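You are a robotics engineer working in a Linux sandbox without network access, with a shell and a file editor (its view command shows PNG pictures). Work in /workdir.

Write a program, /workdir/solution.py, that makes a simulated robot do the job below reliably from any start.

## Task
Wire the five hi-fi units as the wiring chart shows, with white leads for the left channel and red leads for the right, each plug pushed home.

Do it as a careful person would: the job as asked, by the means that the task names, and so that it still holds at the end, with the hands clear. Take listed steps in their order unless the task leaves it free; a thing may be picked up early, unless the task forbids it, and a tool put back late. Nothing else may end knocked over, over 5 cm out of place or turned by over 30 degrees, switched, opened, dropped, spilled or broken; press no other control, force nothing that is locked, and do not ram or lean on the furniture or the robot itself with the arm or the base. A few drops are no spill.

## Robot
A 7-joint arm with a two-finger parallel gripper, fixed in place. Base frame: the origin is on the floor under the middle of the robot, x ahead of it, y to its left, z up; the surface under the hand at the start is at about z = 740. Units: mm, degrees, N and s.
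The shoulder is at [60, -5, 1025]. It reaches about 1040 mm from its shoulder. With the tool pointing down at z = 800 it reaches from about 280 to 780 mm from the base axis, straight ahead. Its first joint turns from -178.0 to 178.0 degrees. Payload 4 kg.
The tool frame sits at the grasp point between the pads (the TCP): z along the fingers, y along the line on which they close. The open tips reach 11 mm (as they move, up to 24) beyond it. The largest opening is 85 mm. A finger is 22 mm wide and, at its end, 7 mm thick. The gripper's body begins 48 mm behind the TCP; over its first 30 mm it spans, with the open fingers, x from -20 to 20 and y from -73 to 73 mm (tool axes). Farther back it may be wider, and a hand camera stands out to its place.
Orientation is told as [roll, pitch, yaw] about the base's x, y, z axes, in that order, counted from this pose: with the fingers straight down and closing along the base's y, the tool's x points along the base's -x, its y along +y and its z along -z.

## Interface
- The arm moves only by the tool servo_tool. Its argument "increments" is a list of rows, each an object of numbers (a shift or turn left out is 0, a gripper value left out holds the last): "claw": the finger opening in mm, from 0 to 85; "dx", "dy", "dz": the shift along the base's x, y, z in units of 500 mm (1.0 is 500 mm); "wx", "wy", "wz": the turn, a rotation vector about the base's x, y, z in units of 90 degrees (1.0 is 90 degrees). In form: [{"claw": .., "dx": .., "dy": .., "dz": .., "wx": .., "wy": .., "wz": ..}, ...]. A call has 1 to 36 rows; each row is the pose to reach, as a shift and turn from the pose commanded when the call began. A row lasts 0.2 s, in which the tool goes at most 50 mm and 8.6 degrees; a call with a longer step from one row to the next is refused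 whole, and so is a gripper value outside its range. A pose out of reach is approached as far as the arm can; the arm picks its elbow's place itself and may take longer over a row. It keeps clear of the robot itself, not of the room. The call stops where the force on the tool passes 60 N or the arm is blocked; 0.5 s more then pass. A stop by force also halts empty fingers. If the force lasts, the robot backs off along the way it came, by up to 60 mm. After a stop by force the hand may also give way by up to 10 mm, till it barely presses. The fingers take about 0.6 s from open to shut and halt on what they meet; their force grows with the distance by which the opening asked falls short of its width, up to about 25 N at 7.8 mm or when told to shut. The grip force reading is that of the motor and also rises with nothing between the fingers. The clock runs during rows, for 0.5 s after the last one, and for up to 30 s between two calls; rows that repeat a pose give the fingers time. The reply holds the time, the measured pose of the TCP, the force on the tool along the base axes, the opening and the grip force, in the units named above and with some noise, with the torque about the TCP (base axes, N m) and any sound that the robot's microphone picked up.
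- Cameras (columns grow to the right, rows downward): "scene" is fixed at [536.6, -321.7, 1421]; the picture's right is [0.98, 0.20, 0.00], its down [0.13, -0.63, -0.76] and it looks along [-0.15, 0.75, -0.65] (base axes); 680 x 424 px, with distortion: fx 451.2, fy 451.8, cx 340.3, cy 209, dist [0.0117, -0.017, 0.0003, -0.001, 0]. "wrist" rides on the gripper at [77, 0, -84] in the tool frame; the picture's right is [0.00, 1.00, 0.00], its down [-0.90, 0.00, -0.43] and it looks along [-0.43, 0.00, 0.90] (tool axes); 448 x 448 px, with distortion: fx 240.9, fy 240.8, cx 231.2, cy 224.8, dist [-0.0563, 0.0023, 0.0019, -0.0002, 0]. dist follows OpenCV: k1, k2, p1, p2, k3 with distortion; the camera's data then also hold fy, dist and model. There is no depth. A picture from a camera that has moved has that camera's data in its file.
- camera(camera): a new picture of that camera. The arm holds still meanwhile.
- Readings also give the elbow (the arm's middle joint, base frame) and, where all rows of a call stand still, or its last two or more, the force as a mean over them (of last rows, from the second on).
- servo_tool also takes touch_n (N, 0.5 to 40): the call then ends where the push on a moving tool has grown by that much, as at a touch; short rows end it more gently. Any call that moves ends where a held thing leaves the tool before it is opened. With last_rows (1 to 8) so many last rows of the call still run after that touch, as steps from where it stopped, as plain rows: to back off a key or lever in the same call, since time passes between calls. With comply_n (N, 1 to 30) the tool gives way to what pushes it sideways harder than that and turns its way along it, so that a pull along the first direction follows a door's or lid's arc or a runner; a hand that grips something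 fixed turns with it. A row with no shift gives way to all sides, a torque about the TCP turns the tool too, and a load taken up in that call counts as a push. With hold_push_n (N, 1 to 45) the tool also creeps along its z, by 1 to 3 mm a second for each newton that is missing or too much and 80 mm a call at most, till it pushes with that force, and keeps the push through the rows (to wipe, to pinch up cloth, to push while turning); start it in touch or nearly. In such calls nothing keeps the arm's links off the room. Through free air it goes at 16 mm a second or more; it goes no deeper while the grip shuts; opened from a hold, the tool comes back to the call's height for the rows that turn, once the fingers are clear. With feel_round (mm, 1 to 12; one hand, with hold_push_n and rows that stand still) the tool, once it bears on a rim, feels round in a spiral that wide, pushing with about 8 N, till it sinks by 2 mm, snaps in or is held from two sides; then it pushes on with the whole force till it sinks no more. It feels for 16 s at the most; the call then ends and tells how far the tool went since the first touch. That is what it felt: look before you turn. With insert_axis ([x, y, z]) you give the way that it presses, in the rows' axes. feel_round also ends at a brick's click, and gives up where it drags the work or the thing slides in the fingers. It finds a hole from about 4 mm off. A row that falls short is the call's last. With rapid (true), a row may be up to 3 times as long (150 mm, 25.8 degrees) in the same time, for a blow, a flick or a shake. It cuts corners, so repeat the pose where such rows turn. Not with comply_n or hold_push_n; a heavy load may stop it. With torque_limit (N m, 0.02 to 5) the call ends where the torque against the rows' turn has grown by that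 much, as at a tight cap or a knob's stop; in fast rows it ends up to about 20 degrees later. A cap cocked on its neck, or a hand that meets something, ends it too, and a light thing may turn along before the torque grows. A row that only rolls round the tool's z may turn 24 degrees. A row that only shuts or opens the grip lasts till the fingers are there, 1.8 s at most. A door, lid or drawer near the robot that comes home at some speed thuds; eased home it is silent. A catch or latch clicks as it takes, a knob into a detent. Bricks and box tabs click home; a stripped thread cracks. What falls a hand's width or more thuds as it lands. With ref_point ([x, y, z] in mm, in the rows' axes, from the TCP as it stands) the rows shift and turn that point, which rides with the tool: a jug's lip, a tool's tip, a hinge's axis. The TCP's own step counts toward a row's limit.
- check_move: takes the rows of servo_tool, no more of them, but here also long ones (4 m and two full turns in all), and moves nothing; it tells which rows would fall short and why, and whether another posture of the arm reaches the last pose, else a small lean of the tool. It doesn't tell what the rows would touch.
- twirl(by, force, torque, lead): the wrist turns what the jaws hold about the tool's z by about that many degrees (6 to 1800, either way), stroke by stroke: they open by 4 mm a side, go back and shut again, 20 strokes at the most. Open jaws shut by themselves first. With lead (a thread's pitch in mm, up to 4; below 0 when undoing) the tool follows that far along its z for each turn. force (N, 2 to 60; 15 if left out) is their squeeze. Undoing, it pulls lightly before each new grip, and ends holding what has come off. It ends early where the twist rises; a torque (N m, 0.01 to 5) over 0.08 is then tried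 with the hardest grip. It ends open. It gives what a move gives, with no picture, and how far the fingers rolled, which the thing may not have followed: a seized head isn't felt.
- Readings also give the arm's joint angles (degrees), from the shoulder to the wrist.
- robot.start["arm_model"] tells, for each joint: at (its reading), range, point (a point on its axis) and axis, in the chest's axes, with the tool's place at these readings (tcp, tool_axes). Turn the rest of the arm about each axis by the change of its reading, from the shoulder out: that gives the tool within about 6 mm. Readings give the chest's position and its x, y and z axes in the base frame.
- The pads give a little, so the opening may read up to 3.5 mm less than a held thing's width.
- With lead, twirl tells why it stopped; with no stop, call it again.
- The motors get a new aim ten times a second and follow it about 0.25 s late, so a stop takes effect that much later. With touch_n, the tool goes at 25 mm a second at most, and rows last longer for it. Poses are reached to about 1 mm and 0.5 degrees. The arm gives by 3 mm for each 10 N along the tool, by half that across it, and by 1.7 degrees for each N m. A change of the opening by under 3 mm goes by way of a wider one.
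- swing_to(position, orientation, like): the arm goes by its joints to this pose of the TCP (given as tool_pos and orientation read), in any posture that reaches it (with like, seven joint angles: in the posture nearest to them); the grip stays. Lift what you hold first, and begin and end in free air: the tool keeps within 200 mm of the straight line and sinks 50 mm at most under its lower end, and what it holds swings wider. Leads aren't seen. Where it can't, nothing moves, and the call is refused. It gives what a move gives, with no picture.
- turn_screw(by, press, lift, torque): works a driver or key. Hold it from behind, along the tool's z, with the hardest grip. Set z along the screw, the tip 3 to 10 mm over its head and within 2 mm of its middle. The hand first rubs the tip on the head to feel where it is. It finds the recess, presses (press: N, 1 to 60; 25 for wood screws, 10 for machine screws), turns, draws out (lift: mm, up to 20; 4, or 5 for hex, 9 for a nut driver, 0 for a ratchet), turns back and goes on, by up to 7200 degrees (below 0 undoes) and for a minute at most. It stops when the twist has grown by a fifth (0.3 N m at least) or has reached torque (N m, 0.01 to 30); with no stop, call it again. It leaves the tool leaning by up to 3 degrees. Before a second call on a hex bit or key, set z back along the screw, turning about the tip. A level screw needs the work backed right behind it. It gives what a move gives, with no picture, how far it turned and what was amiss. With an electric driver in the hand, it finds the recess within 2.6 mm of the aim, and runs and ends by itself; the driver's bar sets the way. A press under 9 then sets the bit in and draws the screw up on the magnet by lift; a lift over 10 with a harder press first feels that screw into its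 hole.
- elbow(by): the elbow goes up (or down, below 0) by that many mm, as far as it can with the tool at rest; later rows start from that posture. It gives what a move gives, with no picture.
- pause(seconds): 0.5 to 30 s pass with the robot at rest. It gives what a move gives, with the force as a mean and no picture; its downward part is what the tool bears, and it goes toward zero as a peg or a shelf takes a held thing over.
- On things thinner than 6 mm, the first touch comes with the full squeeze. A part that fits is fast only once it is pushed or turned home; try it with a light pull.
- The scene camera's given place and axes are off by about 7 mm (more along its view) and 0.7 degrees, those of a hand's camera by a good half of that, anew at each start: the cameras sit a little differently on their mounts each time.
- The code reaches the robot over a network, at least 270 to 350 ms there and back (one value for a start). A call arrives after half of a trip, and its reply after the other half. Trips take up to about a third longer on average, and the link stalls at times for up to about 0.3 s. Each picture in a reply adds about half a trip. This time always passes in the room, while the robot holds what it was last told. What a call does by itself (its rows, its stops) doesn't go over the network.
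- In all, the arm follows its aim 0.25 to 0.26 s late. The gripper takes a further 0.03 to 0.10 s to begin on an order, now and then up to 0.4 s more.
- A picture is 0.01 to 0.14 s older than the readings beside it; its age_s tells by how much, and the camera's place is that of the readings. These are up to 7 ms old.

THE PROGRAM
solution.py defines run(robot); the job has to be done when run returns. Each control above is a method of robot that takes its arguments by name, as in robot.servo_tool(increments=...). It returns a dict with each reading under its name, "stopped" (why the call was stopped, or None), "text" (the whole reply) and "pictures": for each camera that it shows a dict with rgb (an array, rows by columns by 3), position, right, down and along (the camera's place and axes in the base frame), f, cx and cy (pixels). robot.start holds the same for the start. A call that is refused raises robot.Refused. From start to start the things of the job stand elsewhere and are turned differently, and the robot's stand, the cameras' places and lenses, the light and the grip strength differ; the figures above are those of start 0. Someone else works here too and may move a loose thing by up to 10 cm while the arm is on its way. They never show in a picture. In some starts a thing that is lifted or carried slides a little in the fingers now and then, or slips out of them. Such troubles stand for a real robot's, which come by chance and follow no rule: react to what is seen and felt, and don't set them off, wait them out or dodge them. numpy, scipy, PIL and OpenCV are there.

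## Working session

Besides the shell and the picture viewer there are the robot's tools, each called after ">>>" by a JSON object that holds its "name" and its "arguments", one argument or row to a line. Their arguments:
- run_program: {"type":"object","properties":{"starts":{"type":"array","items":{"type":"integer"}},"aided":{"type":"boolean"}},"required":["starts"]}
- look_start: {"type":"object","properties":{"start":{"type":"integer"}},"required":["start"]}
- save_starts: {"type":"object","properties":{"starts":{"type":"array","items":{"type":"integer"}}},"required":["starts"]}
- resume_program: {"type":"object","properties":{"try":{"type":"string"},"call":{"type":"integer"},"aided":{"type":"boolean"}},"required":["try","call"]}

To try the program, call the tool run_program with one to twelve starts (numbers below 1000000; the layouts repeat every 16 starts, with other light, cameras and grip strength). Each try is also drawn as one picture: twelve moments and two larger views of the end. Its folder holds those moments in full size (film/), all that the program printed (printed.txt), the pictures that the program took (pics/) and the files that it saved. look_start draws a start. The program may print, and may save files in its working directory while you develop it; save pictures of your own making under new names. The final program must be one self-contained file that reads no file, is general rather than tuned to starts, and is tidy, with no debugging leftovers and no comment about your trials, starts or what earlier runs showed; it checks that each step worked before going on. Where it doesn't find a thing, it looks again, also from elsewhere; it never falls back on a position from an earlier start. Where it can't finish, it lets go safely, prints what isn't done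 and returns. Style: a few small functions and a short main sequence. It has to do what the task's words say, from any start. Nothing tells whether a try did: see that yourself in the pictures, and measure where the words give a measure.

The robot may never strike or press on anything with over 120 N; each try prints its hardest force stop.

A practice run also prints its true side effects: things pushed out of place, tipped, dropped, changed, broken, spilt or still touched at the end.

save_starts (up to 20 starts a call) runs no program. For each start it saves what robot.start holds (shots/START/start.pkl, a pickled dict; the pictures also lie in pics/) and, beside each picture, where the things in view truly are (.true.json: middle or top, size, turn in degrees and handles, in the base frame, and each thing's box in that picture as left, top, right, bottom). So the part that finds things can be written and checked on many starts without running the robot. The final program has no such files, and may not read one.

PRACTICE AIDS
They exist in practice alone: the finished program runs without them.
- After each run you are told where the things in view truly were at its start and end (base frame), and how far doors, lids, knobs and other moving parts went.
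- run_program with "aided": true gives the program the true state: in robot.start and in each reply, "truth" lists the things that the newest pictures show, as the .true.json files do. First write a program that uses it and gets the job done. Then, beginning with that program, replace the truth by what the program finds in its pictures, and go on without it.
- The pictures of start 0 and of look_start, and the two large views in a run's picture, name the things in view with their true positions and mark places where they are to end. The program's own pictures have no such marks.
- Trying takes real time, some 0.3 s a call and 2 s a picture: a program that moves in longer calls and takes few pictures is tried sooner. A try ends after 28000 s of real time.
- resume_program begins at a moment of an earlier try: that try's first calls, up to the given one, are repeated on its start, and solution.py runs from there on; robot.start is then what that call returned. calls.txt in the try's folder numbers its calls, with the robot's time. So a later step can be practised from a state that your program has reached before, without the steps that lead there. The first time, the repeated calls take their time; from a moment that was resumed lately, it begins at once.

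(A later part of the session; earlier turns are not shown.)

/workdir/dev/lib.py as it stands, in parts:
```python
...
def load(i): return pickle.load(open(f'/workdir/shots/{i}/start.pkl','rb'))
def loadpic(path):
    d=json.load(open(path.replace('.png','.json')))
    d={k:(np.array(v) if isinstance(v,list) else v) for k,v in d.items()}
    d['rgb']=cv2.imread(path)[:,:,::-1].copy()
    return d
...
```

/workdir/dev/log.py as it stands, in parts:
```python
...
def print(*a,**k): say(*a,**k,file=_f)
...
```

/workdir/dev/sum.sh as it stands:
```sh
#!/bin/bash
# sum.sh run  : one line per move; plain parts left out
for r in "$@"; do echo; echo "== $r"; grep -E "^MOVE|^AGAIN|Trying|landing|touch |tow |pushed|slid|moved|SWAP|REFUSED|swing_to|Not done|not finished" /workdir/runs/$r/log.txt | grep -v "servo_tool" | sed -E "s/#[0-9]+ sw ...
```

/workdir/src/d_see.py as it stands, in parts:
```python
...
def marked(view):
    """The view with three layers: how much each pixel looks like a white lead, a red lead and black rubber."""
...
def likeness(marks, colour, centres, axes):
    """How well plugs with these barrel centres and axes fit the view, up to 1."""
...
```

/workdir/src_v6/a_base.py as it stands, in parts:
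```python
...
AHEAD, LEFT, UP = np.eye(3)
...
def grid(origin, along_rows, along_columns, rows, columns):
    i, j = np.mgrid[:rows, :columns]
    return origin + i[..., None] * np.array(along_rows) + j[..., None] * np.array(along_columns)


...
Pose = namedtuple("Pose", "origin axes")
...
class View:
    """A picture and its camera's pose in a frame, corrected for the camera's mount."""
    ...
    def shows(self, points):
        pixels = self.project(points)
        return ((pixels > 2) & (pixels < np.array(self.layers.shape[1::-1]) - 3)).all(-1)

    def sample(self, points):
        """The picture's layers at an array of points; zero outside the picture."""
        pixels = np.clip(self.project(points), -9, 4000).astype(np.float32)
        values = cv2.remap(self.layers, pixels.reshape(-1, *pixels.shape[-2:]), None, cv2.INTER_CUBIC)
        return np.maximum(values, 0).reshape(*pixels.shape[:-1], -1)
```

>>> {"name": "run_program", "arguments": {
  "starts": [3204,3209]
}}

```text
start 3204: the program ran to its end; ended at 1378 s after 721 calls; force stops 0; side effects: none; picture: runs/029_start3204/film.png
truly, at the start (base frame, mm): white jack lead middle [281.0, 297.0, 743.0]; white jack plug middle [347.0, 403.0, 747.0], turned 139.0 degrees; white jack plug middle [377.0, 377.0, 747.0], turned 139.0 degrees; red jack lead middle [367.0, 271.0, 743.0]; red jack plug middle [436.0, 374.0, 747.0], turned 137.0 degrees; red jack plug middle [466.0, 346.0, 747.0], turned 137.0 degrees; white jack lead middle [96.0, 425.0, 743.0]; white jack plug middle [208.0, 478.0, 747.0], turned 106.0 degrees; white jack plug middle [219.0, 439.0, 747.0], turned 106.0 degrees; red jack lead middle [233.0, 413.0, 743.0]; red jack plug middle [293.0, 524.0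, 747.0], turned 133.0 degrees; red jack plug middle [321.0, 495.0, 747.0], turned 133.0 degrees; white jack lead middle [402.0, 205.0, 743.0]; white jack plug middle [475.0, 306.0, 747.0], turned 135.0 degrees; white jack plug middle [503.0, 277.0, 747.0], turned 135.0 degrees; red jack lead middle [473.0, 195.0, 743.0]
truly, at the end (base frame, mm): white jack lead middle [430.0, 434.0, 796.0]; white jack plug middle [381.0, 517.0, 774.0], turned 135.0 degrees; white jack plug middle [445.0, 452.0, 774.0], turned -45.0 degrees; red jack lead middle [350.0, 379.0, 755.0]; red jack plug middle [402.0, 496.0, 774.0], turned 135.0 degrees; red jack plug middle [466.0, 431.0, 774.0], turned 135.0 degrees; white jack lead middle [330.0, 424.0, 762.0]; white jack plug middle [316.0, 582.0, 774.0], turned 135.0 degrees; white jack plug middle [488.0, 410.0, 774.0], turned 135.0 degrees; red jack lead middle [381.0, 428.0, 775.0]; red jack plug middle [337.0, 560.0, 774.0], turned 136.0 degrees; red jack plug middle [509.0, 389.0, 774.0], turned 136.0 degrees; white jack lead middle [519.0, 221.0, 757.0]; white jack plug middle [530.0, 368.0, 774.0], turned 135.0 degrees; white jack plug middle [660.0, 238.0, 774.0], turned 135.0 degrees; red jack lead middle [533.0, 215.0, 759.0]
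8 trouble: the plug did not go in
left [] moves 30

start 3209: the program ran to its end; ended at 2191 s after 1312 calls; force stops 0; side effects: none; picture: runs/029_start3209/film.png
truly, at the start (base frame, mm): white jack lead middle [284.0, -322.0, 743.0]; white jack plug middle [384.0, -395.0, 747.0], turned 44.0 degrees; white jack plug middle [355.0, -423.0, 747.0], turned 44.0 degrees; red jack lead middle [263.0, -404.0, 743.0]; red jack plug middle [354.0, -489.0, 747.0], turned 37.0 degrees; red jack plug middle [322.0, -514.0, 747.0], turned 37.0 degrees; white jack lead middle [550.0, -234.0, 743.0]; white jack plug middle [645.0, -318.0, 747.0], turned 30.0 degrees; white jack plug middle [610.0, -338.0, 747.0], turned 30.0 degrees; red jack lead middle [439.0, -264.0, 743.0]; red jack plug middle [499.0, -373.0, 747.0], turned 19.0 degrees; red jack plug middle [461.0, -386.0, 747.0], turned 19.0 degrees; white jack lead middle [170.0, -449.0, 743.0]; white jack plug middle [272.0, -520.0, 747.0], turned 46.0 degrees; white jack plug middle [244.0, -549.0, 747.0], turned 46.0 degrees; red jack lead middle [114.0, -497.0, 743.0]
truly, at the end (base frame, mm): white jack lead middle [398.0, -453.0, 797.0]; white jack plug middle [482.0, -416.0, 774.0], turned 45.0 degrees; white jack plug middle [417.0, -481.0, 774.0], turned -135.0 degrees; red jack lead middle [343.0, -385.0, 756.0]; red jack plug middle [460.0, -437.0, 774.0], turned 45.0 degrees; red jack plug middle [396.0, -502.0, 774.0], turned 45.0 degrees; white jack lead middle [384.0, -369.0, 762.0]; white jack plug middle [546.0, -352.0, 774.0], turned 46.0 degrees; white jack plug middle [375.0, -523.0, 774.0], turned 45.0 degrees; red jack lead middle [390.0, -442.0,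 790.0]; red jack plug middle [525.0, -373.0, 774.0], turned 45.0 degrees; red jack plug middle [353.0, -544.0, 774.0], turned -135.0 degrees; white jack lead middle [196.0, -549.0, 759.0]; white jack plug middle [332.0, -566.0, 774.0], turned 45.0 degrees; white jack plug middle [203.0, -695.0, 774.0], turned 45.0 degrees; red jack lead middle [182.0, -571.0, 763.0]
19 trouble: the plug is not where it was
20 trouble: the plug is not where it was
22 trouble: the plug is not where it was
23 trouble: the plug is not where it was
25 trouble: the plug is not where it was
26 trouble: the plug is not where it was
29 trouble: the plug is not where it was
30 trouble: there is no room to take hold of the cable
31 trouble: there is no room to take hold of the cable
32 trouble: there is no room to take hold of the cable
33 trouble: there is no room to take hold of the cable
42 trouble: the plug did not go in
43 trouble: the plug is not where it was
44 trouble: the plug is not where it was
46 trouble: the plug did not go in
left [] moves 48
```

```bash
cd /workdir; dev/sum.sh 029_start3204 029_start3209; grep -n "seek" runs/029*/log.txt | cut -c1-250
```

```text
== 029_start3204
 SWING 
 0 r [-76 224] -5 0.79 PARK > r [-240 230] [-174 168] -30 0.9 
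 1 r [-174 168] -30 0.9 PARK > r [-240 180] [-225 165] -38 0.92 
 2 w [-120 134] 0 0.82 197 OK > w [-119 100] [-92 83] -27 0.84 > r [-225 165] [-188 162] -40 0.9 
 3 w [-92 83] -27 0.84 105 landing [0.05, -7, 3, 23, 1, 0] Trying: injected overhang 196.76355493797863 > w [-92 83] [-92 83] -27 -1.0 
 4 w [-396 188] 172 0.0 105 tow 0.66 [-290 185 743] 25 [-160 203 747] > w [-396 188] [-396 188] 172 0.0 
 5 w [-383 187] 168 0.0 105 tow 0.7 [-247 220 743] 48 [-160 203 747] > w [-383 187] [-278 179] 140 0.85 
 6 w [-278 179] 140 0.85 105 slid [1.2 0.2 4.5] pushed [-44.8 -0.4 0.2] False slid [-1.2 0.1 -3] OK 
 7 r [-189 160] -39 0.93 PARK > r [-240 170] [-232 166] -38 0.9 
 8 r [-79 56] -2 0.79 167 pushed [-19.4 0.4 -1.8] False slid [-1 -0.2 1.9] pushed [-20.4 0.5 -1.4] False slid [0.5 0 0.4] pushed [-19.6 0.5 -4.6] False slid [-0.2 -0.1 0.8] pushed [-19.4 0.7 0.7] False slid [-0.8 0.1 1.1] pushed [-20.4 -1.7 -1.4] False slid [0.5 0 -0.4] pushed [-18.8 3.1 -2.4] False Trying again: the plug did not go in > r [-78 15] [-86 21] -41 0.89 AGAIN 
 10 r [-85 23] -39 0.81 75 landing [0.17, -31, 0, 23, 0, 0] pushed [-16.3 0.6 -2] True 
 11 r [-81 260] -3 0.82 258 slid [3 0 0.8] OK > w [-165 297] [-165 297] -27 0.38 
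 12 r [-227 162] -54 0.91 15 Trying: injected overhang 298.25877319302475 > r [-227 162] [-227 162] -54 -1.0 
 13 r [-395 266] -164 0.0 15 tow 0.75 [-311 290 743] 21 [-160 221 747] > r [-395 266] [-216 209] -141 0.92 
 14 r [-216 209] -141 0.92 15 OK 
 15 w [-164 297] -31 0.92 288 touch 3.2 slid [-2.2 0.1 0.8] OK > w [-178 275] [-121 198] -54 0.89 
 16 w [-121 198] -54 0.89 45 OK 
 17 w [-57 -179] -6 0.85 PARK > w [-240 -175] [-228 -148] 38 0.85 > w [-64 -217] [-121 -206] 18 0.87 
 18 w [-100 -61] -3 0.83 PARK > w [-99 -21] [-172 -15] -21 0.9 
 19 w [-121 -206] 16 0.88 PARK > w [-240 -215] [-224 -210] 28 0.9 > r [-118 -273] [-143 -270] -9 0.88 > r [-119 -307] [-141 -305] -6 0.88 
 20 r [-54 -98] -15 0.8 -45 OK > r [-63 -138] [-45 -150] -24 0.82 
 21 r [-45 -150] -24 0.82 -228 Trying: injected overhang -84.87706066262791 > w [-238 -56] [-272 -50] -62 0.91 > w [-176 -13] [-192 -5] -40 0.95 > r [-45 -150] [-45 -150] -24 -1.0 
 22 w [-192 -5] -40 0.95 -15 OK > w [-272 -50] [-257 -49] -117 0.93 > r [-403 -37] [-403 -37] 152 0.0 
 23 w [-257 -49] -117 0.93 -198 landing [0.15, -23, 0, 23, 1, 0] OK > r [-409 -54] [-409 -54] 164 0.0 
 24 r [-411 -51] 164 0.0 -228 tow 0.98 [-278 -67 743] 16 [-160 -25 747] > w [-230 -145] [-235 -158] 30 0.85 > r [-411 -51] [-246 -102] -78 0.86 
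 25 r [-246 -102] -78 0.86 -228 OK 
 26 r [-143 -270] -9 0.89 -136 OK > w [-224 -211] [-203 -196] 20 0.88 > r [-141 -305] [-120 -315] -36 0.87 
 27 r [-120 -315] -36 0.87 -288 OK > w [-203 -196] [-149 -230] 24 0.87 
 28 w [-149 -230] 24 0.87 -258 landing [0.16, 2, 3, 23, 0, 0] OK > w [-232 -155] [-223 -147] 87 0.89 
 29 w [-223 -147] 87 0.89 -106 OK 
== 029_start3209
 SWING > w [30 387] [30 387] -15 0.0 
 0 r [-52 212] -19 0.73 PARK > w [30 387] [30 387] -15 0.0 > r [-240 230] [-233 224] -56 0.88 > r [-34 249] [-92 264] -31 0.76 
 1 w [-101 143] -3 0.8 199 OK > w [-101 106] [-91 99] -39 0.76 > w [30 387] [30 387] -15 0.0 > w [20 349] [21 348] -17 0.47 
 2 w [-91 99] -39 0.76 107 Trying: injected overhang 198.83885413324475 > w [-91 99] [-91 99] -39 -1.0 > w [30 387] [30 387] -15 0.0 
 3 w [-385 156] -152 0.0 107 tow 0.58 [-295 194 743] 19 [-160 119 747] > w [-385 156] [-385 156] -152 0.0 > w [30 387] [30 387] -15 0.0 > w [20 348] [20 348] -17 0.5 
 4 w [-387 178] -172 0.0 107 tow 0.58 [-273 204 743] 31 [-160 168 747] > w [-387 178] [-247 162] 147 0.82 > w [30 387] [30 387] -15 0.0 
 5 w [-247 162] 147 0.82 107 OK > w [30 387] [30 387] -15 0.0 
 6 r [-56 59] -3 0.75 169 landing [0.14, -21, 0, 23, 1, 0] OK > w [30 387] [30 387] -15 0.0 
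 7 r [-63 25] -27 0.76 77 OK > w [30 387] [30 387] -15 0.0 
 8 r [-92 263] -31 0.79 260 OK > w [30 387] [30 387] -15 0.0 > r [-231 222] [-234 211] -77 0.87 
 9 r [-234 211] -77 0.87 17 Trying: injected overhang 300.4295110752998 > r [-234 211] [-234 211] -77 -1.0 
 10 r [-381 259] -152 0.0 17 tow 0.6 [-312 293 743] 14 [-160 220 747] > w [30 388] [30 388] -12 0.0 > r [-381 259] [-221 236] 150 0.88 
 11 r [-221 236] 150 0.88 17 OK 
 12 w [20 349] -13 0.66 47 tow 1.19 [-164 378 743] 78 [-295 300 747] > w [30 388] [-109 353] 6 0.79 > w [20 349] [-122 277] -3 0.88 
 13 w [-122 277] -3 0.88 47 OK > w [-109 353] [-126 286] 57 0.83 
 14 w [-126 286] 57 0.83 290 OK 
 15 r [-97 -97] -3 0.83 PARK > r [-98 -138] [-175 -134] 7 0.87 > r [-240 -95] [-234 -89] 4 0.88 
 16 r [-175 -134] 7 0.87 PARK 
 17 w [-85 -206] -3 0.86 -256 OK > w [-78 -171] [-69 -166] 24 0.82 > w [-110 107] [-110 107] 0 -1.0 
 18 w [-69 -166] 24 0.82 -104 Trying: injected overhang -295.5462317716259 > w [-69 -166] [-69 -166] 24 -1.0 > w [-110 107] [-110 107] 0 -1.0 
 19 w [-110 107] 0 -1.0 107 Trying again: the plug is not where it was > w [-406 -250] [-406 -250] 164 0.0 > w [-110 107] [-110 107] 0 -1.0 
 20 w [-110 107] 0 -1.0 107 Trying again: the plug is not where it was > w [-411 -269] [-411 -269] 176 0.0 > w [-110 107] [-110 107] 0 -1.0 
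 21 w [-110 107] 0 -1.0 107 tow 0.38 [-153 134 743] -62 [-295 104 747] > w [-413 -268] [-413 -268] 176 0.0 > w [-110 107] [-110 107] 0 -1.0 
 22 w [-110 107] 0 -1.0 107 Trying again: the plug is not where it was > w [-413 -281] [-413 -281] -176 0.0 > w [-110 107] [-110 107] 0 -1.0 
 23 w [-110 107] 0 -1.0 107 Trying again: the plug is not where it was > w [-412 -268] [-412 -268] 176 0.0 > w [-110 107] [-110 107] 0 -1.0 
 24 w [-110 107] 0 -1.0 107 tow 0.38 [-155 180 743] 65 [-295 103 747] > w [-413 -268] [-413 -268] 176 0.0 > w [-110 107] [-110 107] 0 -1.0 
 25 w [-110 107] 0 -1.0 107 Trying again: the plug is not where it was > w [-408 -275] [-408 -275] 180 0.0 > w [-110 107] [-110 107] 0 -1.0 
 26 w [-110 107] 0 -1.0 107 Trying again: the plug is not where it was > w [-410 -282] [-410 -282] -176 0.0 > w [-110 107] [-110 107] 0 -1.0 
 27 w [-413 -269] 176 0.0 -104 tow 1.15 [-237 -292 743] -12 [-160 -264 747] > w [-413 -269] [-413 -269] 176 0.0 > w [-110 107] [-110 107] 0 -1.0 > r [-112 -295] [-113 -303] -8 0.79 
 28 w [-404 -253] 168 0.0 -104 tow 0.89 [-269 -275 743] -13 [-160 -237 747] > w [-404 -253] [-404 -253] 168 0.0 > w [-110 107] [-263 -246] -117 0.88 > r [-113 -303] [-40 -336] -45 0.79 > r [-121 -335] [-63 -376] -41 0.69 
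 29 w [-306 -379] -84 0.0 -104 Trying again: the plug is not where it was > w [-306 -379] [-306 -379] -84 0.0 
 30 w [-331 -378] -92 0.0 -104 Trying again: there is no room to take hold of the cable > w [-331 -378] [-331 -378] -92 0.0 
 31 w [-330 -378] -92 0.0 -104 Trying again: there is no room to take hold of the cable > w [-330 -378] [-4 107] 0 0.59 
 32 w [-4 107] 0 0.59 -104 Trying again: there is no room to take hold of the cable > w [-4 107] [-3 107] 0 0.4 
 33 w [-3 107] 0 0.4 -104 Trying again: there is no room to take hold of the cable > w [-3 107] [-3 107] 0 0.0 
 34 r [-40 -336] -43 0.78 -134 OK > w [-324 -98] [-324 -98] 84 0.0 > r [-63 -376] [-83 -357] -57 0.64 AGAIN > w [-314 -328] [-314 -328] -132 0.0 
 36 r [-83 -356] -57 0.64 -286 OK > w [-315 -328] [-315 -328] -136 0.0 
 37 w [-91 -64] 0 0.81 -196 OK > w [-315 -328] [-315 -328] -136 0.0 > r [-231 -89] [-230 -105] 0 0.87 
 38 w [-87 -28] 46 0.77 -13 slid [0 0 5.2] pushed [-44 -0.6 1.1] False slid [-1.8 1.9 -0.8] pushed [-47.5 0.2 -1.2] False OK > w [-315 -328] [-315 -328] -136 0.0 
 39 r [-239 -137] 0 0.84 -226 OK > w [-277 -374] [-277 -374] 0 0.0 > r [-230 -105] [-216 -88] 81 0.78 
 40 r [-216 -88] 81 0.78 -43 OK > w [-271 -373] [-271 -373] 4 0.0 
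 41 w [-259 -247] -117 0.87 107 tow 0.05 [-222 -198 743] 22 [-240 -211 747] > w [-327 -310] [-327 -310] 88 0.0 > w [-259 -247] [-292 -247] -135 0.86 
 42 w [-292 -247] -135 0.86 107 slid [0.8 0.2 9.4] pushed [-56.8 -5.1 10.4] False slid [0 0.5 3] pushed [-54.8 -5.6 9.4] False slid [0 0.6 2.2] pushed [-53.1 -5.5 7.6] False slid [7.5 8.5 -3.8] pushed [-53 -5.6 11.5] False slid [7 6.5 -9] pushed [-53.8 -8 9.7] False slid [7.8 6.5 -7.1] pushed [-54.6 -4.3 8.6] False Trying again: the plug did not go in > w [-330 -336] [-76 95] 33 0.75 
 43 w [-76 95] 33 0.75 -104 Trying again: the plug is not where it was 
 44 w [-75 95] 31 0.76 -104 Trying again: the plug is not where it was 
 45 w [-75 95] 31 0.81 -104 tow 0.41 [-92 37 743] -72 [-295 54 747] > w [-75 95] [-156 73] 43 0.89 
 46 w [-156 73] 43 0.89 -104 slid [4 0.5 18.4] pushed [-30.1 -0.4 -3] False pushed [-30.1 -0.6 -1.6] False slid [-0.2 0.1 -0.4] pushed [-30.3 -0.5 -4.3] False slid [-0.2 0.1 -0.4] pushed [-30.2 -0.8 1.5] False slid [0 0.2 -0.4] pushed [-30.1 -3.4 -1.1] False slid [-0.2 0 0] pushed [-30.2 1.4 -1.2] False Trying again: the plug did not go in AGAIN slid [-0.5 -0.1 0.4] pushed [-19.7 -0.7 0.5] True 
runs/029_start3204/log.txt:129:   seek [[-40.0, 197.0], [-80.0, 196.0], [-120.0, 200.0], [-156.0, 216.0], [-192.0, 232.0], [-230.0, 229.0], [-260.0, 202.0], [-295.0, 183.0], [-333.0, 179.0], [-373.0, 185.0]]
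runs/029_start3204/log.txt:149:   seek [[-40.0, 197.0], [-80.0, 197.0], [-119.0, 204.0], [-153.0, 224.0], [-188.0, 244.0], [-227.0, 242.0], [-252.0, 211.0], [-284.0, 187.0], [-321.0, 174.0], [-360.0, 182.0]]
runs/029_start3204/log.txt:362:   seek [[-40.0, 258.0], [-80.0, 255.0], [-119.0, 258.0], [-154.0, 278.0], [-184.0, 304.0], [-220.0, 317.0], [-258.0, 305.0], [-296.0, 294.0], [-334.0, 283.0], [-373.0, 272.0]]
runs/029_start3204/log.txt:567:   seek [[-40.0, -45.0], [-80.0, -48.0], [-120.0, -50.0], [-160.0, -49.0], [-199.0, -42.0], [-236.0, -53.0], [-272.0, -70.0], [-310.0, -80.0], [-347.0, -67.0], [-382.0, -48.0]]
runs/029_start3204/log.txt:592:   seek [[-40.0, -45.0], [-80.0, -49.0], [-120.0, -51.0], [-159.0, -47.0], [-199.0, -42.0], [-237.0, -52.0], [-271.0, -72.0], [-310.0, -80.0], [-349.0, -72.0], [-387.0, -61.0]]
runs/029_start3204/log.txt:618:   seek [[-40.0, -45.0], [-80.0, -48.0], [-119.0, -51.0], [-159.0, -47.0], [-199.0, -42.0], [-237.0, -51.0], [-274.0, -66.0], [-312.0, -78.0], [-351.0, -68.0], [-389.0, -57.0]]
runs/029_start3209/log.txt:121:   seek [[-40.0, 199.0], [-80.0, 199.0], [-119.0, 205.0], [-155.0, 223.0], [-189.0, 244.0], [-227.0, 242.0], [-256.0, 215.0], [-291.0, 195.0], [-329.0, 186.0], [-365.0, 167.0]]
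runs/029_start3209/log.txt:143:   seek [[-40.0, 199.0], [-80.0, 200.0], [-119.0, 209.0], [-154.0, 228.0], [-187.0, 249.0], [-226.0, 248.0], [-253.0, 219.0], [-287.0, 197.0], [-325.0, 186.0], [-364.0, 181.0]]
runs/029_start3209/log.txt:292:   seek [[-40.0, 260.0], [-80.0, 265.0], [-117.0, 278.0], [-150.0, 301.0], [-181.0, 326.0], [-218.0, 336.0], [-252.0, 314.0], [-287.0, 295.0], [-326.0, 288.0], [-361.0, 269.0]]
runs/029_start3209/log.txt:512:   seek [[-40.0, 199.0], [-79.0, 206.0], [-118.0, 214.0], [-149.0, 189.0], [-161.0, 151.0], [-142.0, 117.0], [-114.0, 88.0], [-85.0, 61.0], [-51.0, 41.0], [-11.0, 38.0]]
runs/029_start3209/log.txt:538:   seek [[-40.0, -256.0], [-80.0, -258.0], [-119.0, -266.0], [-156.0, -281.0], [-191.0, -299.0], [-231.0, -301.0], [-268.0, -286.0], [-306.0, -277.0], [-345.0, -268.0], [-383.0, -257.0]]
runs/029_start3209/log.txt:539:   seek [[-40.0, 199.0], [-43.0, 168.0], [-8.0, 149.0], [30.0, 135.0], [64.0, 116.0], [99.0, 102.0], [96.0, 62.0], [98.0, 22.0], [105.0, -17.0], [135.0, -42.0]]
runs/029_start3209/log.txt:564:   seek [[-40.0, -256.0], [-80.0, -258.0], [-119.0, -263.0], [-158.0, -274.0], [-193.0, -293.0], [-232.0, -296.0], [-270.0, -285.0], [-309.0, -276.0], [-348.0, -274.0], [-388.0, -271.0]]
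runs/029_start3209/log.txt:565:   seek [[-40.0, 199.0], [-78.0, 188.0], [-118.0, 182.0], [-156.0, 173.0], [-155.0, 134.0], [-130.0, 104.0], [-100.0, 77.0], [-70.0, 50.0], [-33.0, 38.0], [7.0, 33.0]]
runs/029_start3209/log.txt:590:   seek [[-40.0, -256.0], [-80.0, -256.0], [-119.0, -263.0], [-157.0, -276.0], [-193.0, -293.0], [-233.0, -293.0], [-272.0, -285.0], [-310.0, -275.0], [-350.0, -272.0], [-390.0, -269.0]]
runs/029_start3209/log.txt:591:   seek [[-40.0, 199.0], [-79.0, 195.0], [-119.0, 197.0], [-153.0, 186.0], [-160.0, 146.0], [-138.0, 113.0], [-110.0, 85.0], [-81.0, 58.0], [-45.0, 40.0], [-5.0, 38.0]]
runs/029_start3209/log.txt:621:   seek [[-40.0, -256.0], [-80.0, -256.0], [-119.0, -263.0], [-157.0, -276.0], [-193.0, -293.0], [-233.0, -295.0], [-271.0, -285.0], [-310.0, -274.0], [-350.0, -277.0], [-390.0, -280.0]]
runs/029_start3209/log.txt:622:   seek [[-40.0, 199.0], [-80.0, 204.0], [-119.0, 210.0], [-151.0, 189.0], [-163.0, 151.0], [-143.0, 117.0], [-112.0, 91.0], [-83.0, 64.0], [-49.0, 43.0], [-11.0, 33.0]]
runs/029_start3209/log.txt:647:   seek [[-40.0, -256.0], [-80.0, -256.0], [-120.0, -260.0], [-156.0, -276.0], [-193.0, -293.0], [-232.0, -295.0], [-270.0, -283.0], [-309.0, -275.0], [-349.0, -272.0], [-389.0, -269.0]]
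runs/029_start3209/log.txt:648:   seek [[-40.0, 199.0], [-79.0, 192.0], [-119.0, 186.0], [-157.0, 176.0], [-159.0, 138.0], [-133.0, 108.0], [-103.0, 81.0], [-72.0, 56.0], [-36.0, 40.0], [4.0, 37.0]]
runs/029_start3209/log.txt:673:   seek [[-40.0, -256.0], [-80.0, -258.0], [-120.0, -261.0], [-156.0, -276.0], [-193.0, -293.0], [-232.0, -293.0], [-271.0, -283.0], [-310.0, -275.0], [-350.0, -273.0], [-390.0, -270.0]]
runs/029_start3209/log.txt:674:   seek [[-40.0, 199.0], [-79.0, 191.0], [-119.0, 190.0], [-155.0, 181.0], [-162.0, 142.0], [-137.0, 111.0], [-107.0, 85.0], [-76.0, 60.0], [-41.0, 41.0], [-2.0, 33.0]]
runs/029_start3209/log.txt:695:   seek [[-40.0, -256.0], [-80.0, -258.0], [-119.0, -265.0], [-156.0, -279.0], [-190.0, -300.0], [-229.0, -299.0], [-266.0, -284.0], [-305.0, -276.0], [-345.0, -275.0], [-385.0, -275.0]]
runs/029_start3209/log.txt:696:   seek [[-40.0, 199.0], [-42.0, 168.0], [-7.0, 149.0], [30.0, 135.0], [64.0, 114.0], [99.0, 96.0], [103.0, 57.0], [110.0, 18.0], [97.0, -19.0], [72.0, -50.0]]
runs/029_start3209/log.txt:721:   seek [[-40.0, -256.0], [-80.0, -256.0], [-119.0, -263.0], [-157.0, -274.0], [-191.0, -295.0], [-231.0, -295.0], [-269.0, -283.0], [-308.0, -275.0], [-348.0, -277.0], [-388.0, -280.0]]
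runs/029_start3209/log.txt:722:   seek [[-40.0, 199.0], [-79.0, 206.0], [-118.0, 212.0], [-149.0, 187.0], [-162.0, 150.0], [-142.0, 117.0], [-111.0, 91.0], [-82.0, 64.0], [-48.0, 43.0], [-10.0, 33.0]]
runs/029_start3209/log.txt:747:   seek [[-40.0, -256.0], [-80.0, -256.0], [-119.0, -263.0], [-157.0, -276.0], [-193.0, -293.0], [-233.0, -295.0], [-271.0, -284.0], [-310.0, -275.0], [-350.0, -273.0], [-390.0, -270.0]]
runs/029_start3209/log.txt:748:   seek [[-40.0, 199.0], [-79.0, 195.0], [-119.0, 197.0], [-153.0, 185.0], [-163.0, 147.0], [-141.0, 114.0], [-110.0, 89.0], [-81.0, 62.0], [-46.0, 42.0], [-6.0, 38.0]]
runs/029_start3209/log.txt:770:   seek [[-40.0, -256.0], [-80.0, -258.0], [-119.0, -264.0], [-156.0, -278.0], [-188.0, -300.0], [-225.0, -286.0], [-263.0, -274.0], [-303.0, -270.0], [-342.0, -266.0], [-381.0, -258.0]]
runs/029_start3209/log.txt:771:   seek [[-40.0, 199.0], [-45.0, 170.0], [-10.0, 150.0], [27.0, 136.0], [59.0, 112.0], [96.0, 97.0], [103.0, 59.0], [97.0, 20.0], [104.0, -18.0], [130.0, -48.0]]
runs/029_start3209/log.txt:803:   seek [[-40.0, -256.0], [-80.0, -255.0], [-120.0, -253.0], [-160.0, -250.0], [-199.0, -243.0], [-238.0, -237.0], [-272.0, -253.0], [-290.0, -287.0], [-312.0, -316.0], [-309.0, -356.0]]
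runs/029_start3209/log.txt:827:   seek [[-40.0, -256.0], [-80.0, -254.0], [-120.0, -251.0], [-159.0, -249.0], [-199.0, -243.0], [-238.0, -237.0], [-270.0, -256.0], [-291.0, -290.0], [-318.0, -318.0], [-331.0, -355.0]]
runs/029_start3209/log.txt:849:   seek [[-40.0, -256.0], [-80.0, -256.0], [-120.0, -253.0], [-159.0, -249.0], [-198.0, -240.0], [-238.0, -236.0], [-271.0, -255.0], [-291.0, -289.0], [-318.0, -317.0], [-329.0, -355.0]]
runs/029_start3209/log.txt:913:   seek [[-40.0, -256.0], [-80.0, -254.0], [-120.0, -252.0], [-157.0, -243.0], [-189.0, -219.0], [-222.0, -196.0], [-261.0, -192.0], [-301.0, -187.0], [-329.0, -161.0], [-327.0, -121.0]]
runs/029_start3209/log.txt:939:   seek [[-40.0, -256.0], [-80.0, -256.0], [-119.0, -249.0], [-153.0, -229.0], [-180.0, -199.0], [-212.0, -182.0], [-242.0, -207.0], [-258.0, -244.0], [-273.0, -281.0], [-299.0, -311.0]]
runs/029_start3209/log.txt:954:   seek [[-40.0, -256.0], [-80.0, -254.0], [-119.0, -248.0], [-153.0, -228.0], [-180.0, -199.0], [-212.0, -183.0], [-244.0, -207.0], [-260.0, -243.0], [-275.0, -280.0], [-299.0, -312.0]]
runs/029_start3209/log.txt:981:   seek [[-40.0, -256.0], [-80.0, -257.0], [-119.0, -262.0], [-158.0, -272.0], [-198.0, -277.0], [-237.0, -274.0], [-268.0, -252.0], [-247.0, -220.0], [-217.0, -194.0], [-179.0, -195.0]]
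runs/029_start3209/log.txt:1006:   seek [[-40.0, -256.0], [-80.0, -258.0], [-120.0, -263.0], [-159.0, -269.0], [-198.0, -277.0], [-238.0, -276.0], [-269.0, -255.0], [-248.0, -222.0], [-219.0, -196.0], [-180.0, -194.0]]
runs/029_start3209/log.txt:1039:   seek [[-40.0, -256.0], [-80.0, -258.0], [-119.0, -264.0], [-156.0, -278.0], [-187.0, -303.0], [-220.0, -326.0], [-258.0, -335.0], [-298.0, -338.0], [-328.0, -356.0], [-300.0, -374.0]]
runs/029_start3209/log.txt:1064:   seek [[-40.0, -256.0], [-80.0, -260.0], [-118.0, -270.0], [-152.0, -289.0], [-190.0, -303.0], [-225.0, -322.0], [-261.0, -338.0], [-301.0, -338.0], [-327.0, -360.0], [-294.0, -374.0]]
runs/029_start3209/log.txt:1088:   seek [[-40.0, -256.0], [-80.0, -259.0], [-119.0, -267.0], [-156.0, -280.0], [-185.0, -308.0], [-212.0, -338.0], [-242.0, -364.0], [-280.0, -374.0], [-319.0, -369.0], [-328.0, -333.0]]
runs/029_start3209/log.txt:1109:   seek [[-40.0, -256.0], [-80.0, -260.0], [-119.0, -264.0], [-159.0, -266.0], [-196.0, -250.0], [-230.0, -231.0], [-265.0, -220.0], [-293.0, -248.0], [-323.0, -275.0], [-329.0, -313.0]]
```

```bash
cd /workdir && R=runs/029_start3209; grep -n "seats" $R/log.txt | sed -n 14,36p | cut -c1-160; sed -n 478,515p $R/log.txt | cut -c1-200; ls $R/pics | head -5; ls $R/pics | wc -l; cat dev/mont.py; python3 dev/mont.py a.png 2 1 $R/s16.jpg $R/s17.jpg $R/s18.jpg $R/s19.jpg
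```

```text
371:   seats [-16.0, -16.5, -18.0, -17.5, -18.0, -18.0]
395:   seats [-17.5, -17.5, -17.0, -16.0, -18.0, -18.0, -17.5]
427:   seats [-15.5, -17.0, -17.0, -17.0, -18.0, -16.5, -17.5, -17.0]
456:   seats [-15.5, -18.5, -17.5, -17.0, -17.5, -18.0, -17.5, -18.0]
478:   seats [-17.5, -18.0, -17.0, -17.0, -16.0, -18.0, -17.5, -17.5]
509:   seats [-17.5, -16.0, None, -17.5, -17.5, -18.0, -17.5, -17.5, -18.0]
535:   seats [-17.5, -17.5, -17.5, -17.5, -16.5, -18.5, -18.0, -17.5]
561:   seats [-17.0, -16.0, -17.0, -17.5, -17.5, -16.5, -18.0, -18.0]
587:   seats [-17.5, -16.5, -17.5, -17.5, -17.5, -18.0, -18.0, -17.5]
618:   seats [-17.5, -15.5, -16.5, -17.5, -17.5, -16.5, -18.0, -17.5]
644:   seats [-17.0, -15.5, -17.5, -17.0, -18.0, -18.0, -18.0, -18.0]
670:   seats [-17.5, -15.5, -17.5, -17.0, -17.5, -16.5, -17.5, -17.5]
692:   seats [-17.5, -18.0, -17.5, -17.5, -16.5, -18.0, -17.5, -18.0]
718:   seats [-17.5, -15.0, -17.5, -17.5, -17.5, -18.0, -17.5, -18.0]
744:   seats [-17.5, -16.0, -17.5, -17.5, -18.0, -17.5, -18.0, -17.5]
766:   seats [-18.0, -18.0, -18.0, -17.5, -17.0, -18.0, -17.5, -18.0]
798:   seats [-18.0, -15.5, -17.5, -17.0, -18.5, -16.5, -18.0, -18.0]
825:   seats [-17.5, -15.5, -18.0, -17.5, -17.5, -16.5, -17.5, -17.5]
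847:   seats [-18.0, -16.5, -17.5, -17.5, -18.0, -18.0, -18.0, -17.5]
869:   seats [-17.5, -17.0, -17.5, -17.5, -18.0, -17.5, -17.5, -17.5]
890:   seats [-17.5, -15.5, -17.5, -17.5, -18.0, -18.0, -17.5, -17.5]
911:   seats [-17.5, -16.0, -17.5, -17.0, -18.0, -18.0, -18.0, -17.5]
936:   seats [-17.5, -21.0, -17.5, -17.0, -18.0, -16.0, -17.5, -17.5, -18.0]
   seats [-17.5, -18.0, -17.0, -17.0, -16.0, -18.0, -17.5, -17.5]
MOVE 17 t 874.7 white [ -85. -206.] -3 0.86 ('equaliser', 'OUT', 'white') -256
  #486 servo_tool t=880 [150.4, -660.2, 871.7] [0.2, 0.2, -47.9] F [0.3, 0.2, -0.6] gap 23.4 q [-93, 63, -40, 41, -144, -83, 20] 
  #487 pic
   landing [0.0, 0.0, 0.0, 23.0, 0.0, 0.0]
  #489 servo_tool t=884 [130.6, -633.9, 803.5] [-0.2, -10.1, -47.9] F [0.2, 0.2, 1.1] gap 23.4 q [-106, 59, -42, 70, -142, -54, 14] 
  #490 servo_tool t=889 [138.7, -643.8, 765.5] [-0.2, -10.1, -47.9] F [0.1, 0.3, 1.1] gap 23.4 q [-104, 63, -40, 68, -140, -51, 13] stopped in row 20: the force on the tool changed by as much as was a
   touch 0.1 [ 1.3 -0.3  0. ]
  #491 servo_tool t=890 [138.7, -644.0, 766.0] [-0.2, -10.2, -47.9] F [0.13, 0.17, 0.53] gap 14.1 q [-104, 63, -40, 68, -140, -51, 13] 
  #492 servo_tool t=893 [113.0, -687.3, 819.6] [0.3, -10.0, -45.1] F [-0.2, -0.6, -0.8] gap 14.1 q [-104, 65, -44, 52, -143, -65, 25] 
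  #493 pic
   slid [0.  0.1 0. ] [149, 96, 69]
  #494 servo_tool t=898 [141.7, -719.2, 792.9] [0.0, -10.2, -45.1] F [-2.2, 3.5, 0.8] gap 14.1 q [-98, 71, -43, 41, -142, -68, 26] 
  #495 servo_tool t=901 [150.9, -728.4, 793.2] [0.2, -9.6, -45.1] F [-1.9, 0.2, 0.2] gap 14.1 q [-95, 73, -43, 35, -142, -71, 27] heard: snap | stopped in row 13: the force on the tool changed by as m
   pushed [-17.5  -0.7  -0.4] True
  #496 servo_tool t=903 [142.9, -717.2, 863.8] [-0.1, -10.1, -45.1] F [0.1, -0.3, -0.9] gap 24.4 q [-97, 67, -45, 37, -143, -76, 27] 
  #498 servo_tool t=905 [69.9, -623.0, 940.4] [-0.4, -0.4, -45.1] F [-0.9, -0.1, 0.4] gap 85.1 q [-105, 54, -46, 51, -143, -84, 25] 
  #499 pic
  #501 servo_tool t=909 [239.7, -454.6, 938.5] [-0.3, -0.3, -45.1] F [-0.5, 0.4, -0.4] gap 85.1 q [-97, 38, -49, 86, -149, -69, -2] 
  #502 pic
  #504 servo_tool t=912 [409.6, -284.7, 941.0] [-0.4, -0.4, -45.1] F [0.6, 0.4, 0.0] gap 85.1 q [-70, 33, -49, 93, -152, -65, -31] 
  #505 pic
  #507 servo_tool t=914 [505.2, -298.1, 940.0] [-0.1, 0.0, -45.0] F [-0.6, -0.3, -0.3] gap 85.1 q [-57, 43, -45, 75, -149, -73, -33] 
  #508 pic
  #510 servo_tool t=918 [374.4, -432.9, 940.9] [-0.1, -0.3, -45.0] F [0.6, -0.4, -0.4] gap 85.1 q [-77, 43, -45, 75, -149, -73, -13] 
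  #511 pic
  #513 servo_tool t=921 [218.2, -588.6, 939.1] [0.4, -0.2, -44.8] F [-0.3, -0.5, -0.3] gap 85.1 q [-92, 52, -44, 55, -146, -82, 11] 
  #514 pic
  check: would fall short: row 1 (row 1: joint 4 at its end (1 is at the shoulder); short by 31.0 mm and 0.0 degrees; no clear posture reaches the last pose from here; it does with the tool turned by 
  #517 servo_tool t=924 [49.3, -686.5, 939.8] [0.3, -0.2, -44.8] F [0.0, -0.4, -0.7] gap 85.1 q [-97, 65, -42, 20, -142, -98, 38] 
  #518 pic
   seats [-17.5, -16.0, None, -17.5, -17.5, -18.0, -17.5, -17.5, -18.0]
   moved white [ -78. -171.] [ -69. -166.] 24 0.82
   moved white [-110.  107.] [-110.  107.] 0 -1.0
   seek [[-40.0, 199.0], [-79.0, 206.0], [-118.0, 214.0], [-149.0, 189.0], [-161.0, 151.0], [-142.0, 117.0], [-114.0, 88.0], [-85.0, 61.0], [-51.0, 41.0], [-11.0, 38.0]]
MOVE 18 t 924.1 white [ -69. -166.] 24 0.82 ('booster', 'IN', 'white') -104
  #520 servo_tool t=934 [202.9, -636.1, 873.3] [-0.1, 0.3, -21.0] F [1.5, -0.1, 0.7] gap 23.0 q [-91, 62, -46, 47, -139, -82, 38] 
  #521 pic
000_scene.json
000_scene.png
000_wrist.json
000_wrist.png
006_wrist.json
654
import sys,cv2,numpy as np
# mont.py out cols scale files...
out,cols,sc=sys.argv[1],int(sys.argv[2]),float(sys.argv[3])
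ims=[]
for f in sys.argv[4:]:
    im=cv2.imread(f); im=cv2.resize(im,None,fx=sc,fy=sc,interpolation=cv2.INTER_CUBIC if sc>1 else cv2.INTER_AREA)
    cv2.putText(im,f.split('/')[-1][:-4],(4,14),0,.45,(0,255,255),1); ims.append(im)
H=max(i.shape[0] for i in ims);W=max(i.shape[1] for i in ims)
rows=-(-len(ims)//cols); M=np.zeros((H*rows,W*cols,3),np.uint8)
for k,i in enumerate(ims): M[k//cols*H:k//cols*H+i.shape[0],k%cols*W:k%cols*W+i.shape[1]]=i
cv2.imwrite('/workdir/pics/'+out,M)
```

View /workdir/pics/a.png

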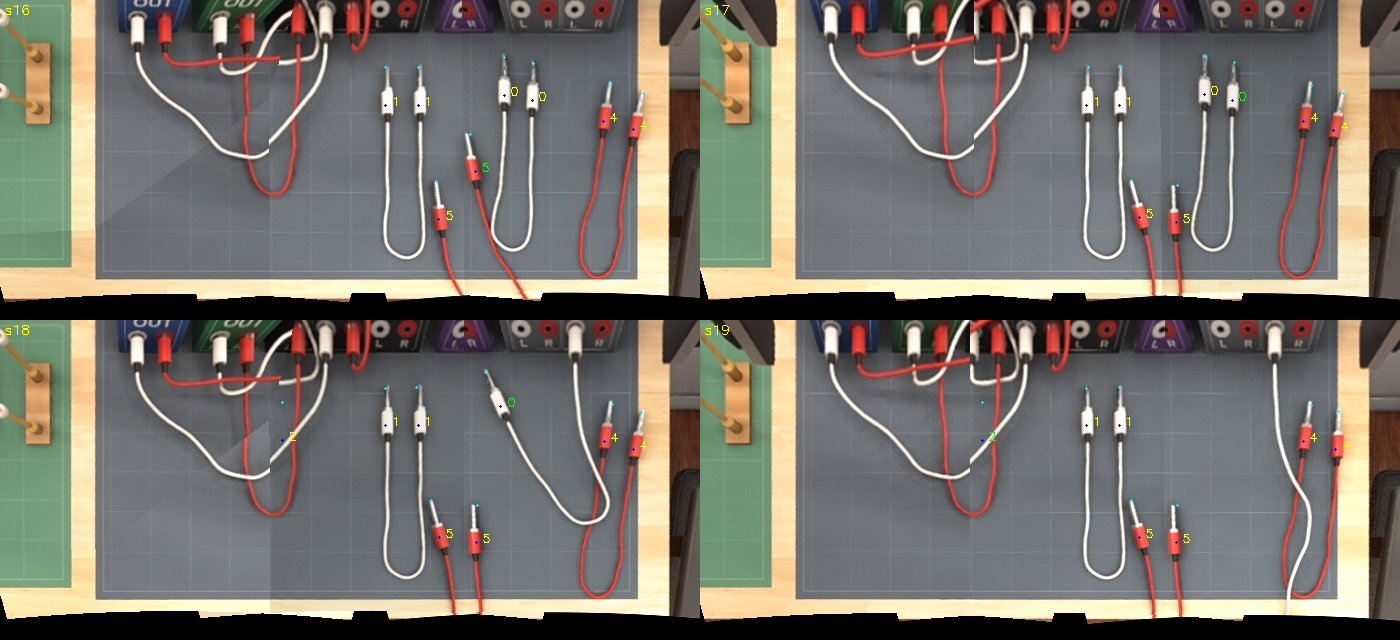

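```bash
cd /workdir && R=runs/029_start3209; ls $R/pics | grep -E "^(47|48|49|50|51)" | grep png | tr '\n' ' '; cat dev/lib.py; cat dev/t_seat.py
```

```text
471_wrist.png 474_wrist.png 477_wrist.png 481_wrist.png 493_wrist.png 496_wrist.png 499_wrist.png 503_wrist.png 506_wrist.png 509_wrist.png 513_wrist.png 516_wrist.png import numpy as np, cv2, pickle, json
def load(i): return pickle.load(open(f'/workdir/shots/{i}/start.pkl','rb'))
def loadpic(path):
    d=json.load(open(path.replace('.png','.json')))
    d={k:(np.array(v) if isinstance(v,list) else v) for k,v in d.items()}
    d['rgb']=cv2.imread(path)[:,:,::-1].copy()
    return d
def project(p,X):
    X=np.asarray(X,float)-p['position']
    z=X@p['along']; x=X@p['right']/z; y=X@p['down']/z
    k1,k2,p1,p2,k3=p['dist']; r=x*x+y*y; g=1+k1*r+k2*r*r+k3*r**3
    u=x*g+2*p1*x*y+p2*(r+2*x*x); v=y*g+p1*(r+2*y*y)+2*p2*x*y
    out=np.stack([u*p['f']+p['cx'],v*p['fy']+p['cy']],-1)
    out[(z<=1)|(r>2.5)]=-1e4
    return out
def ray(p,uv):
    K=np.array([[p['f'],0,p['cx']],[0,p['fy'],p['cy']],[0,0,1]])
    n=cv2.undistortPoints(np.asarray(uv,float).reshape(-1,1,2),K,np.array(p['dist'],float)).reshape(-1,2)
    d=n[:,:1]*p['right']+n[:,1:]*p['down']+p['along']
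    return d/np.linalg.norm(d,axis=1,keepdims=True)
def onz(p,uv,z):
    d=ray(p,uv); return p['position']+d*((z-p['position'][2])/d[:,2:])
def ortho(p,o,ex,ey,w,h,s=1.0):
    a,b=np.meshgrid(np.arange(w)*s,np.arange(h)*s)
    X=np.asarray(o,float)+a[...,None]*np.asarray(ex,float)+b[...,None]*np.asarray(ey,float)
    uv=project(p,X).astype(np.float32)
    return cv2.remap(p['rgb'],uv[...,0],uv[...,1],cv2.INTER_CUBIC)
def save(n,im): cv2.imwrite('/workdir/pics/'+n,np.ascontiguousarray(im[:,:,::-1]) if im.ndim==3 else im)
from scipy.spatial.transform import Rotation as Rot
def corr(p,m):
    m=np.array(m,float)
    A=np.c_[p['right'],p['down'],p['along']]
    B=A@Rot.from_rotvec(m[3:],degrees=True).as_matrix()
    return dict(p,position=p['position']+A@m[:3],right=B[:,0],down=B[:,1],along=B[:,2])
M5=[-0.756,-1.817,5.439,-0.04,0.409,0.387]
import sys,pickle,glob,json,re; sys.path.insert(0,'/workdir/dev')
exec(''.join(open('/workdir/src/'+f).read() for f in ('a_base.py','b_arm.py','c_rack.py','d_see.py')))
from lib import loadpic
run=sys.argv[1]; D=pickle.load(open(f'/workdir/runs/{run}/d.pkl','rb')); frame=Pose(*D['frame'])
vs=[]
for f in sorted(glob.glob(f'/workdir/runs/{run}/pics/*wrist.png')):
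    v=View(loadpic(f),frame,D['mount'])
    if abs(v.eye[0]+237)<8 and abs(v.eye[2]-1025)<8: vs.append(v)
print(len(vs))
for k in range(0,len(vs)-2,3*int(sys.argv[2])):
    views=[marked(v) for v in vs[k:k+3]]; out=[]
    for name,s in D['sockets'].items():
        m=min(views,key=lambda m:np.linalg.norm(m.eye-s))
        xs=np.arange(-48,-10,.5); sc=likeness(m,name[2],s+[0,0,.7]+xs[None,:,None]*np.array([1.,0,0]),np.array([1.,0,0]))[0]
        out.append('%5.1f:%02d'%(xs[sc.argmax()],100*sc.max()))
    print(k//3,' '.join(out))
```

```bash
cd /workdir && cat > dev/t_seat2.py <<'EOF'
import sys,pickle,glob,json,re; sys.path.insert(0,'/workdir/dev')
exec(''.join(open('/workdir/src/'+f).read() for f in ('a_base.py','b_arm.py','c_rack.py','d_see.py')))
from lib import loadpic
run=sys.argv[1]; D=pickle.load(open(f'/workdir/runs/{run}/d.pkl','rb')); frame=Pose(*D['frame'])
s=[s for s in D['sockets'].values() if abs(s[1]-float(sys.argv[2]))<10][0]
ims=[]
for f in sorted(glob.glob(f'/workdir/runs/{run}/pics/*wrist.png'),key=lambda f:int(f.split('/')[-1].split('_')[0])):
    n=int(f.split('/')[-1].split('_')[0])
    if not int(sys.argv[4])<=n<=int(sys.argv[5]): continue
    v=View(loadpic(f),frame,D['mount']); m=marked(v)
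    xs=np.arange(-40,-10,.5); sc=likeness(m,sys.argv[3],s+np.outer(xs,AHEAD),AHEAD)
    print(n,v.eye.round(),xs[sc.argmax()],sc.max().round(2))
    if v.shows(s):
        im=v.sample(grid(s+[40,70,0],[-.5,0,0],[0,-.5,0],300,280)).clip(0,255).astype(np.uint8); im=np.ascontiguousarray(im)
        cv2.putText(im,'%d %.2f'%(n,sc.max()),(4,14),0,.5,(0,255,255),1); ims.append(im)
ims+=[0*ims[0]]*(-len(ims)%5)
cv2.imwrite('/workdir/pics/a.png',np.vstack([np.hstack(ims[i:i+5]) for i in range(0,len(ims),5)])[:,:,::-1])
EOF
python3 dev/t_seat2.py 029_start3209 107 white 380 445
```

```text
381 [-149. -109. 1022.] -18.0 0.2
384 [-152.  111. 1024.] -16.0 0.36
388 [-150.  300. 1024.] -16.5 0.41
401 [-231.  241. 1024.] -40.0 0.01
404 [-233.    2. 1026.] -17.5 0.23
407 [-230. -238. 1024.] -40.0 0.0
411 [-200. -300. 1026.] -40.0 0.0
414 [-151. -111. 1023.] -18.0 0.27
417 [-150.  110. 1025.] -15.5 0.38
420 [-150.  299. 1027.] -16.5 0.44
423 [-179.  281.  959.] -17.5 0.58
430 [-170.   48.  889.] -17.0 0.69
436 [-231.  242. 1024.] -40.0 0.02
439 [-2.330e+02 -1.000e+00  1.027e+03] -17.5 0.55
442 [-233. -236. 1025.] -40.0 0.0
445 [-157.  238.  958.] -40.0 0.0
```

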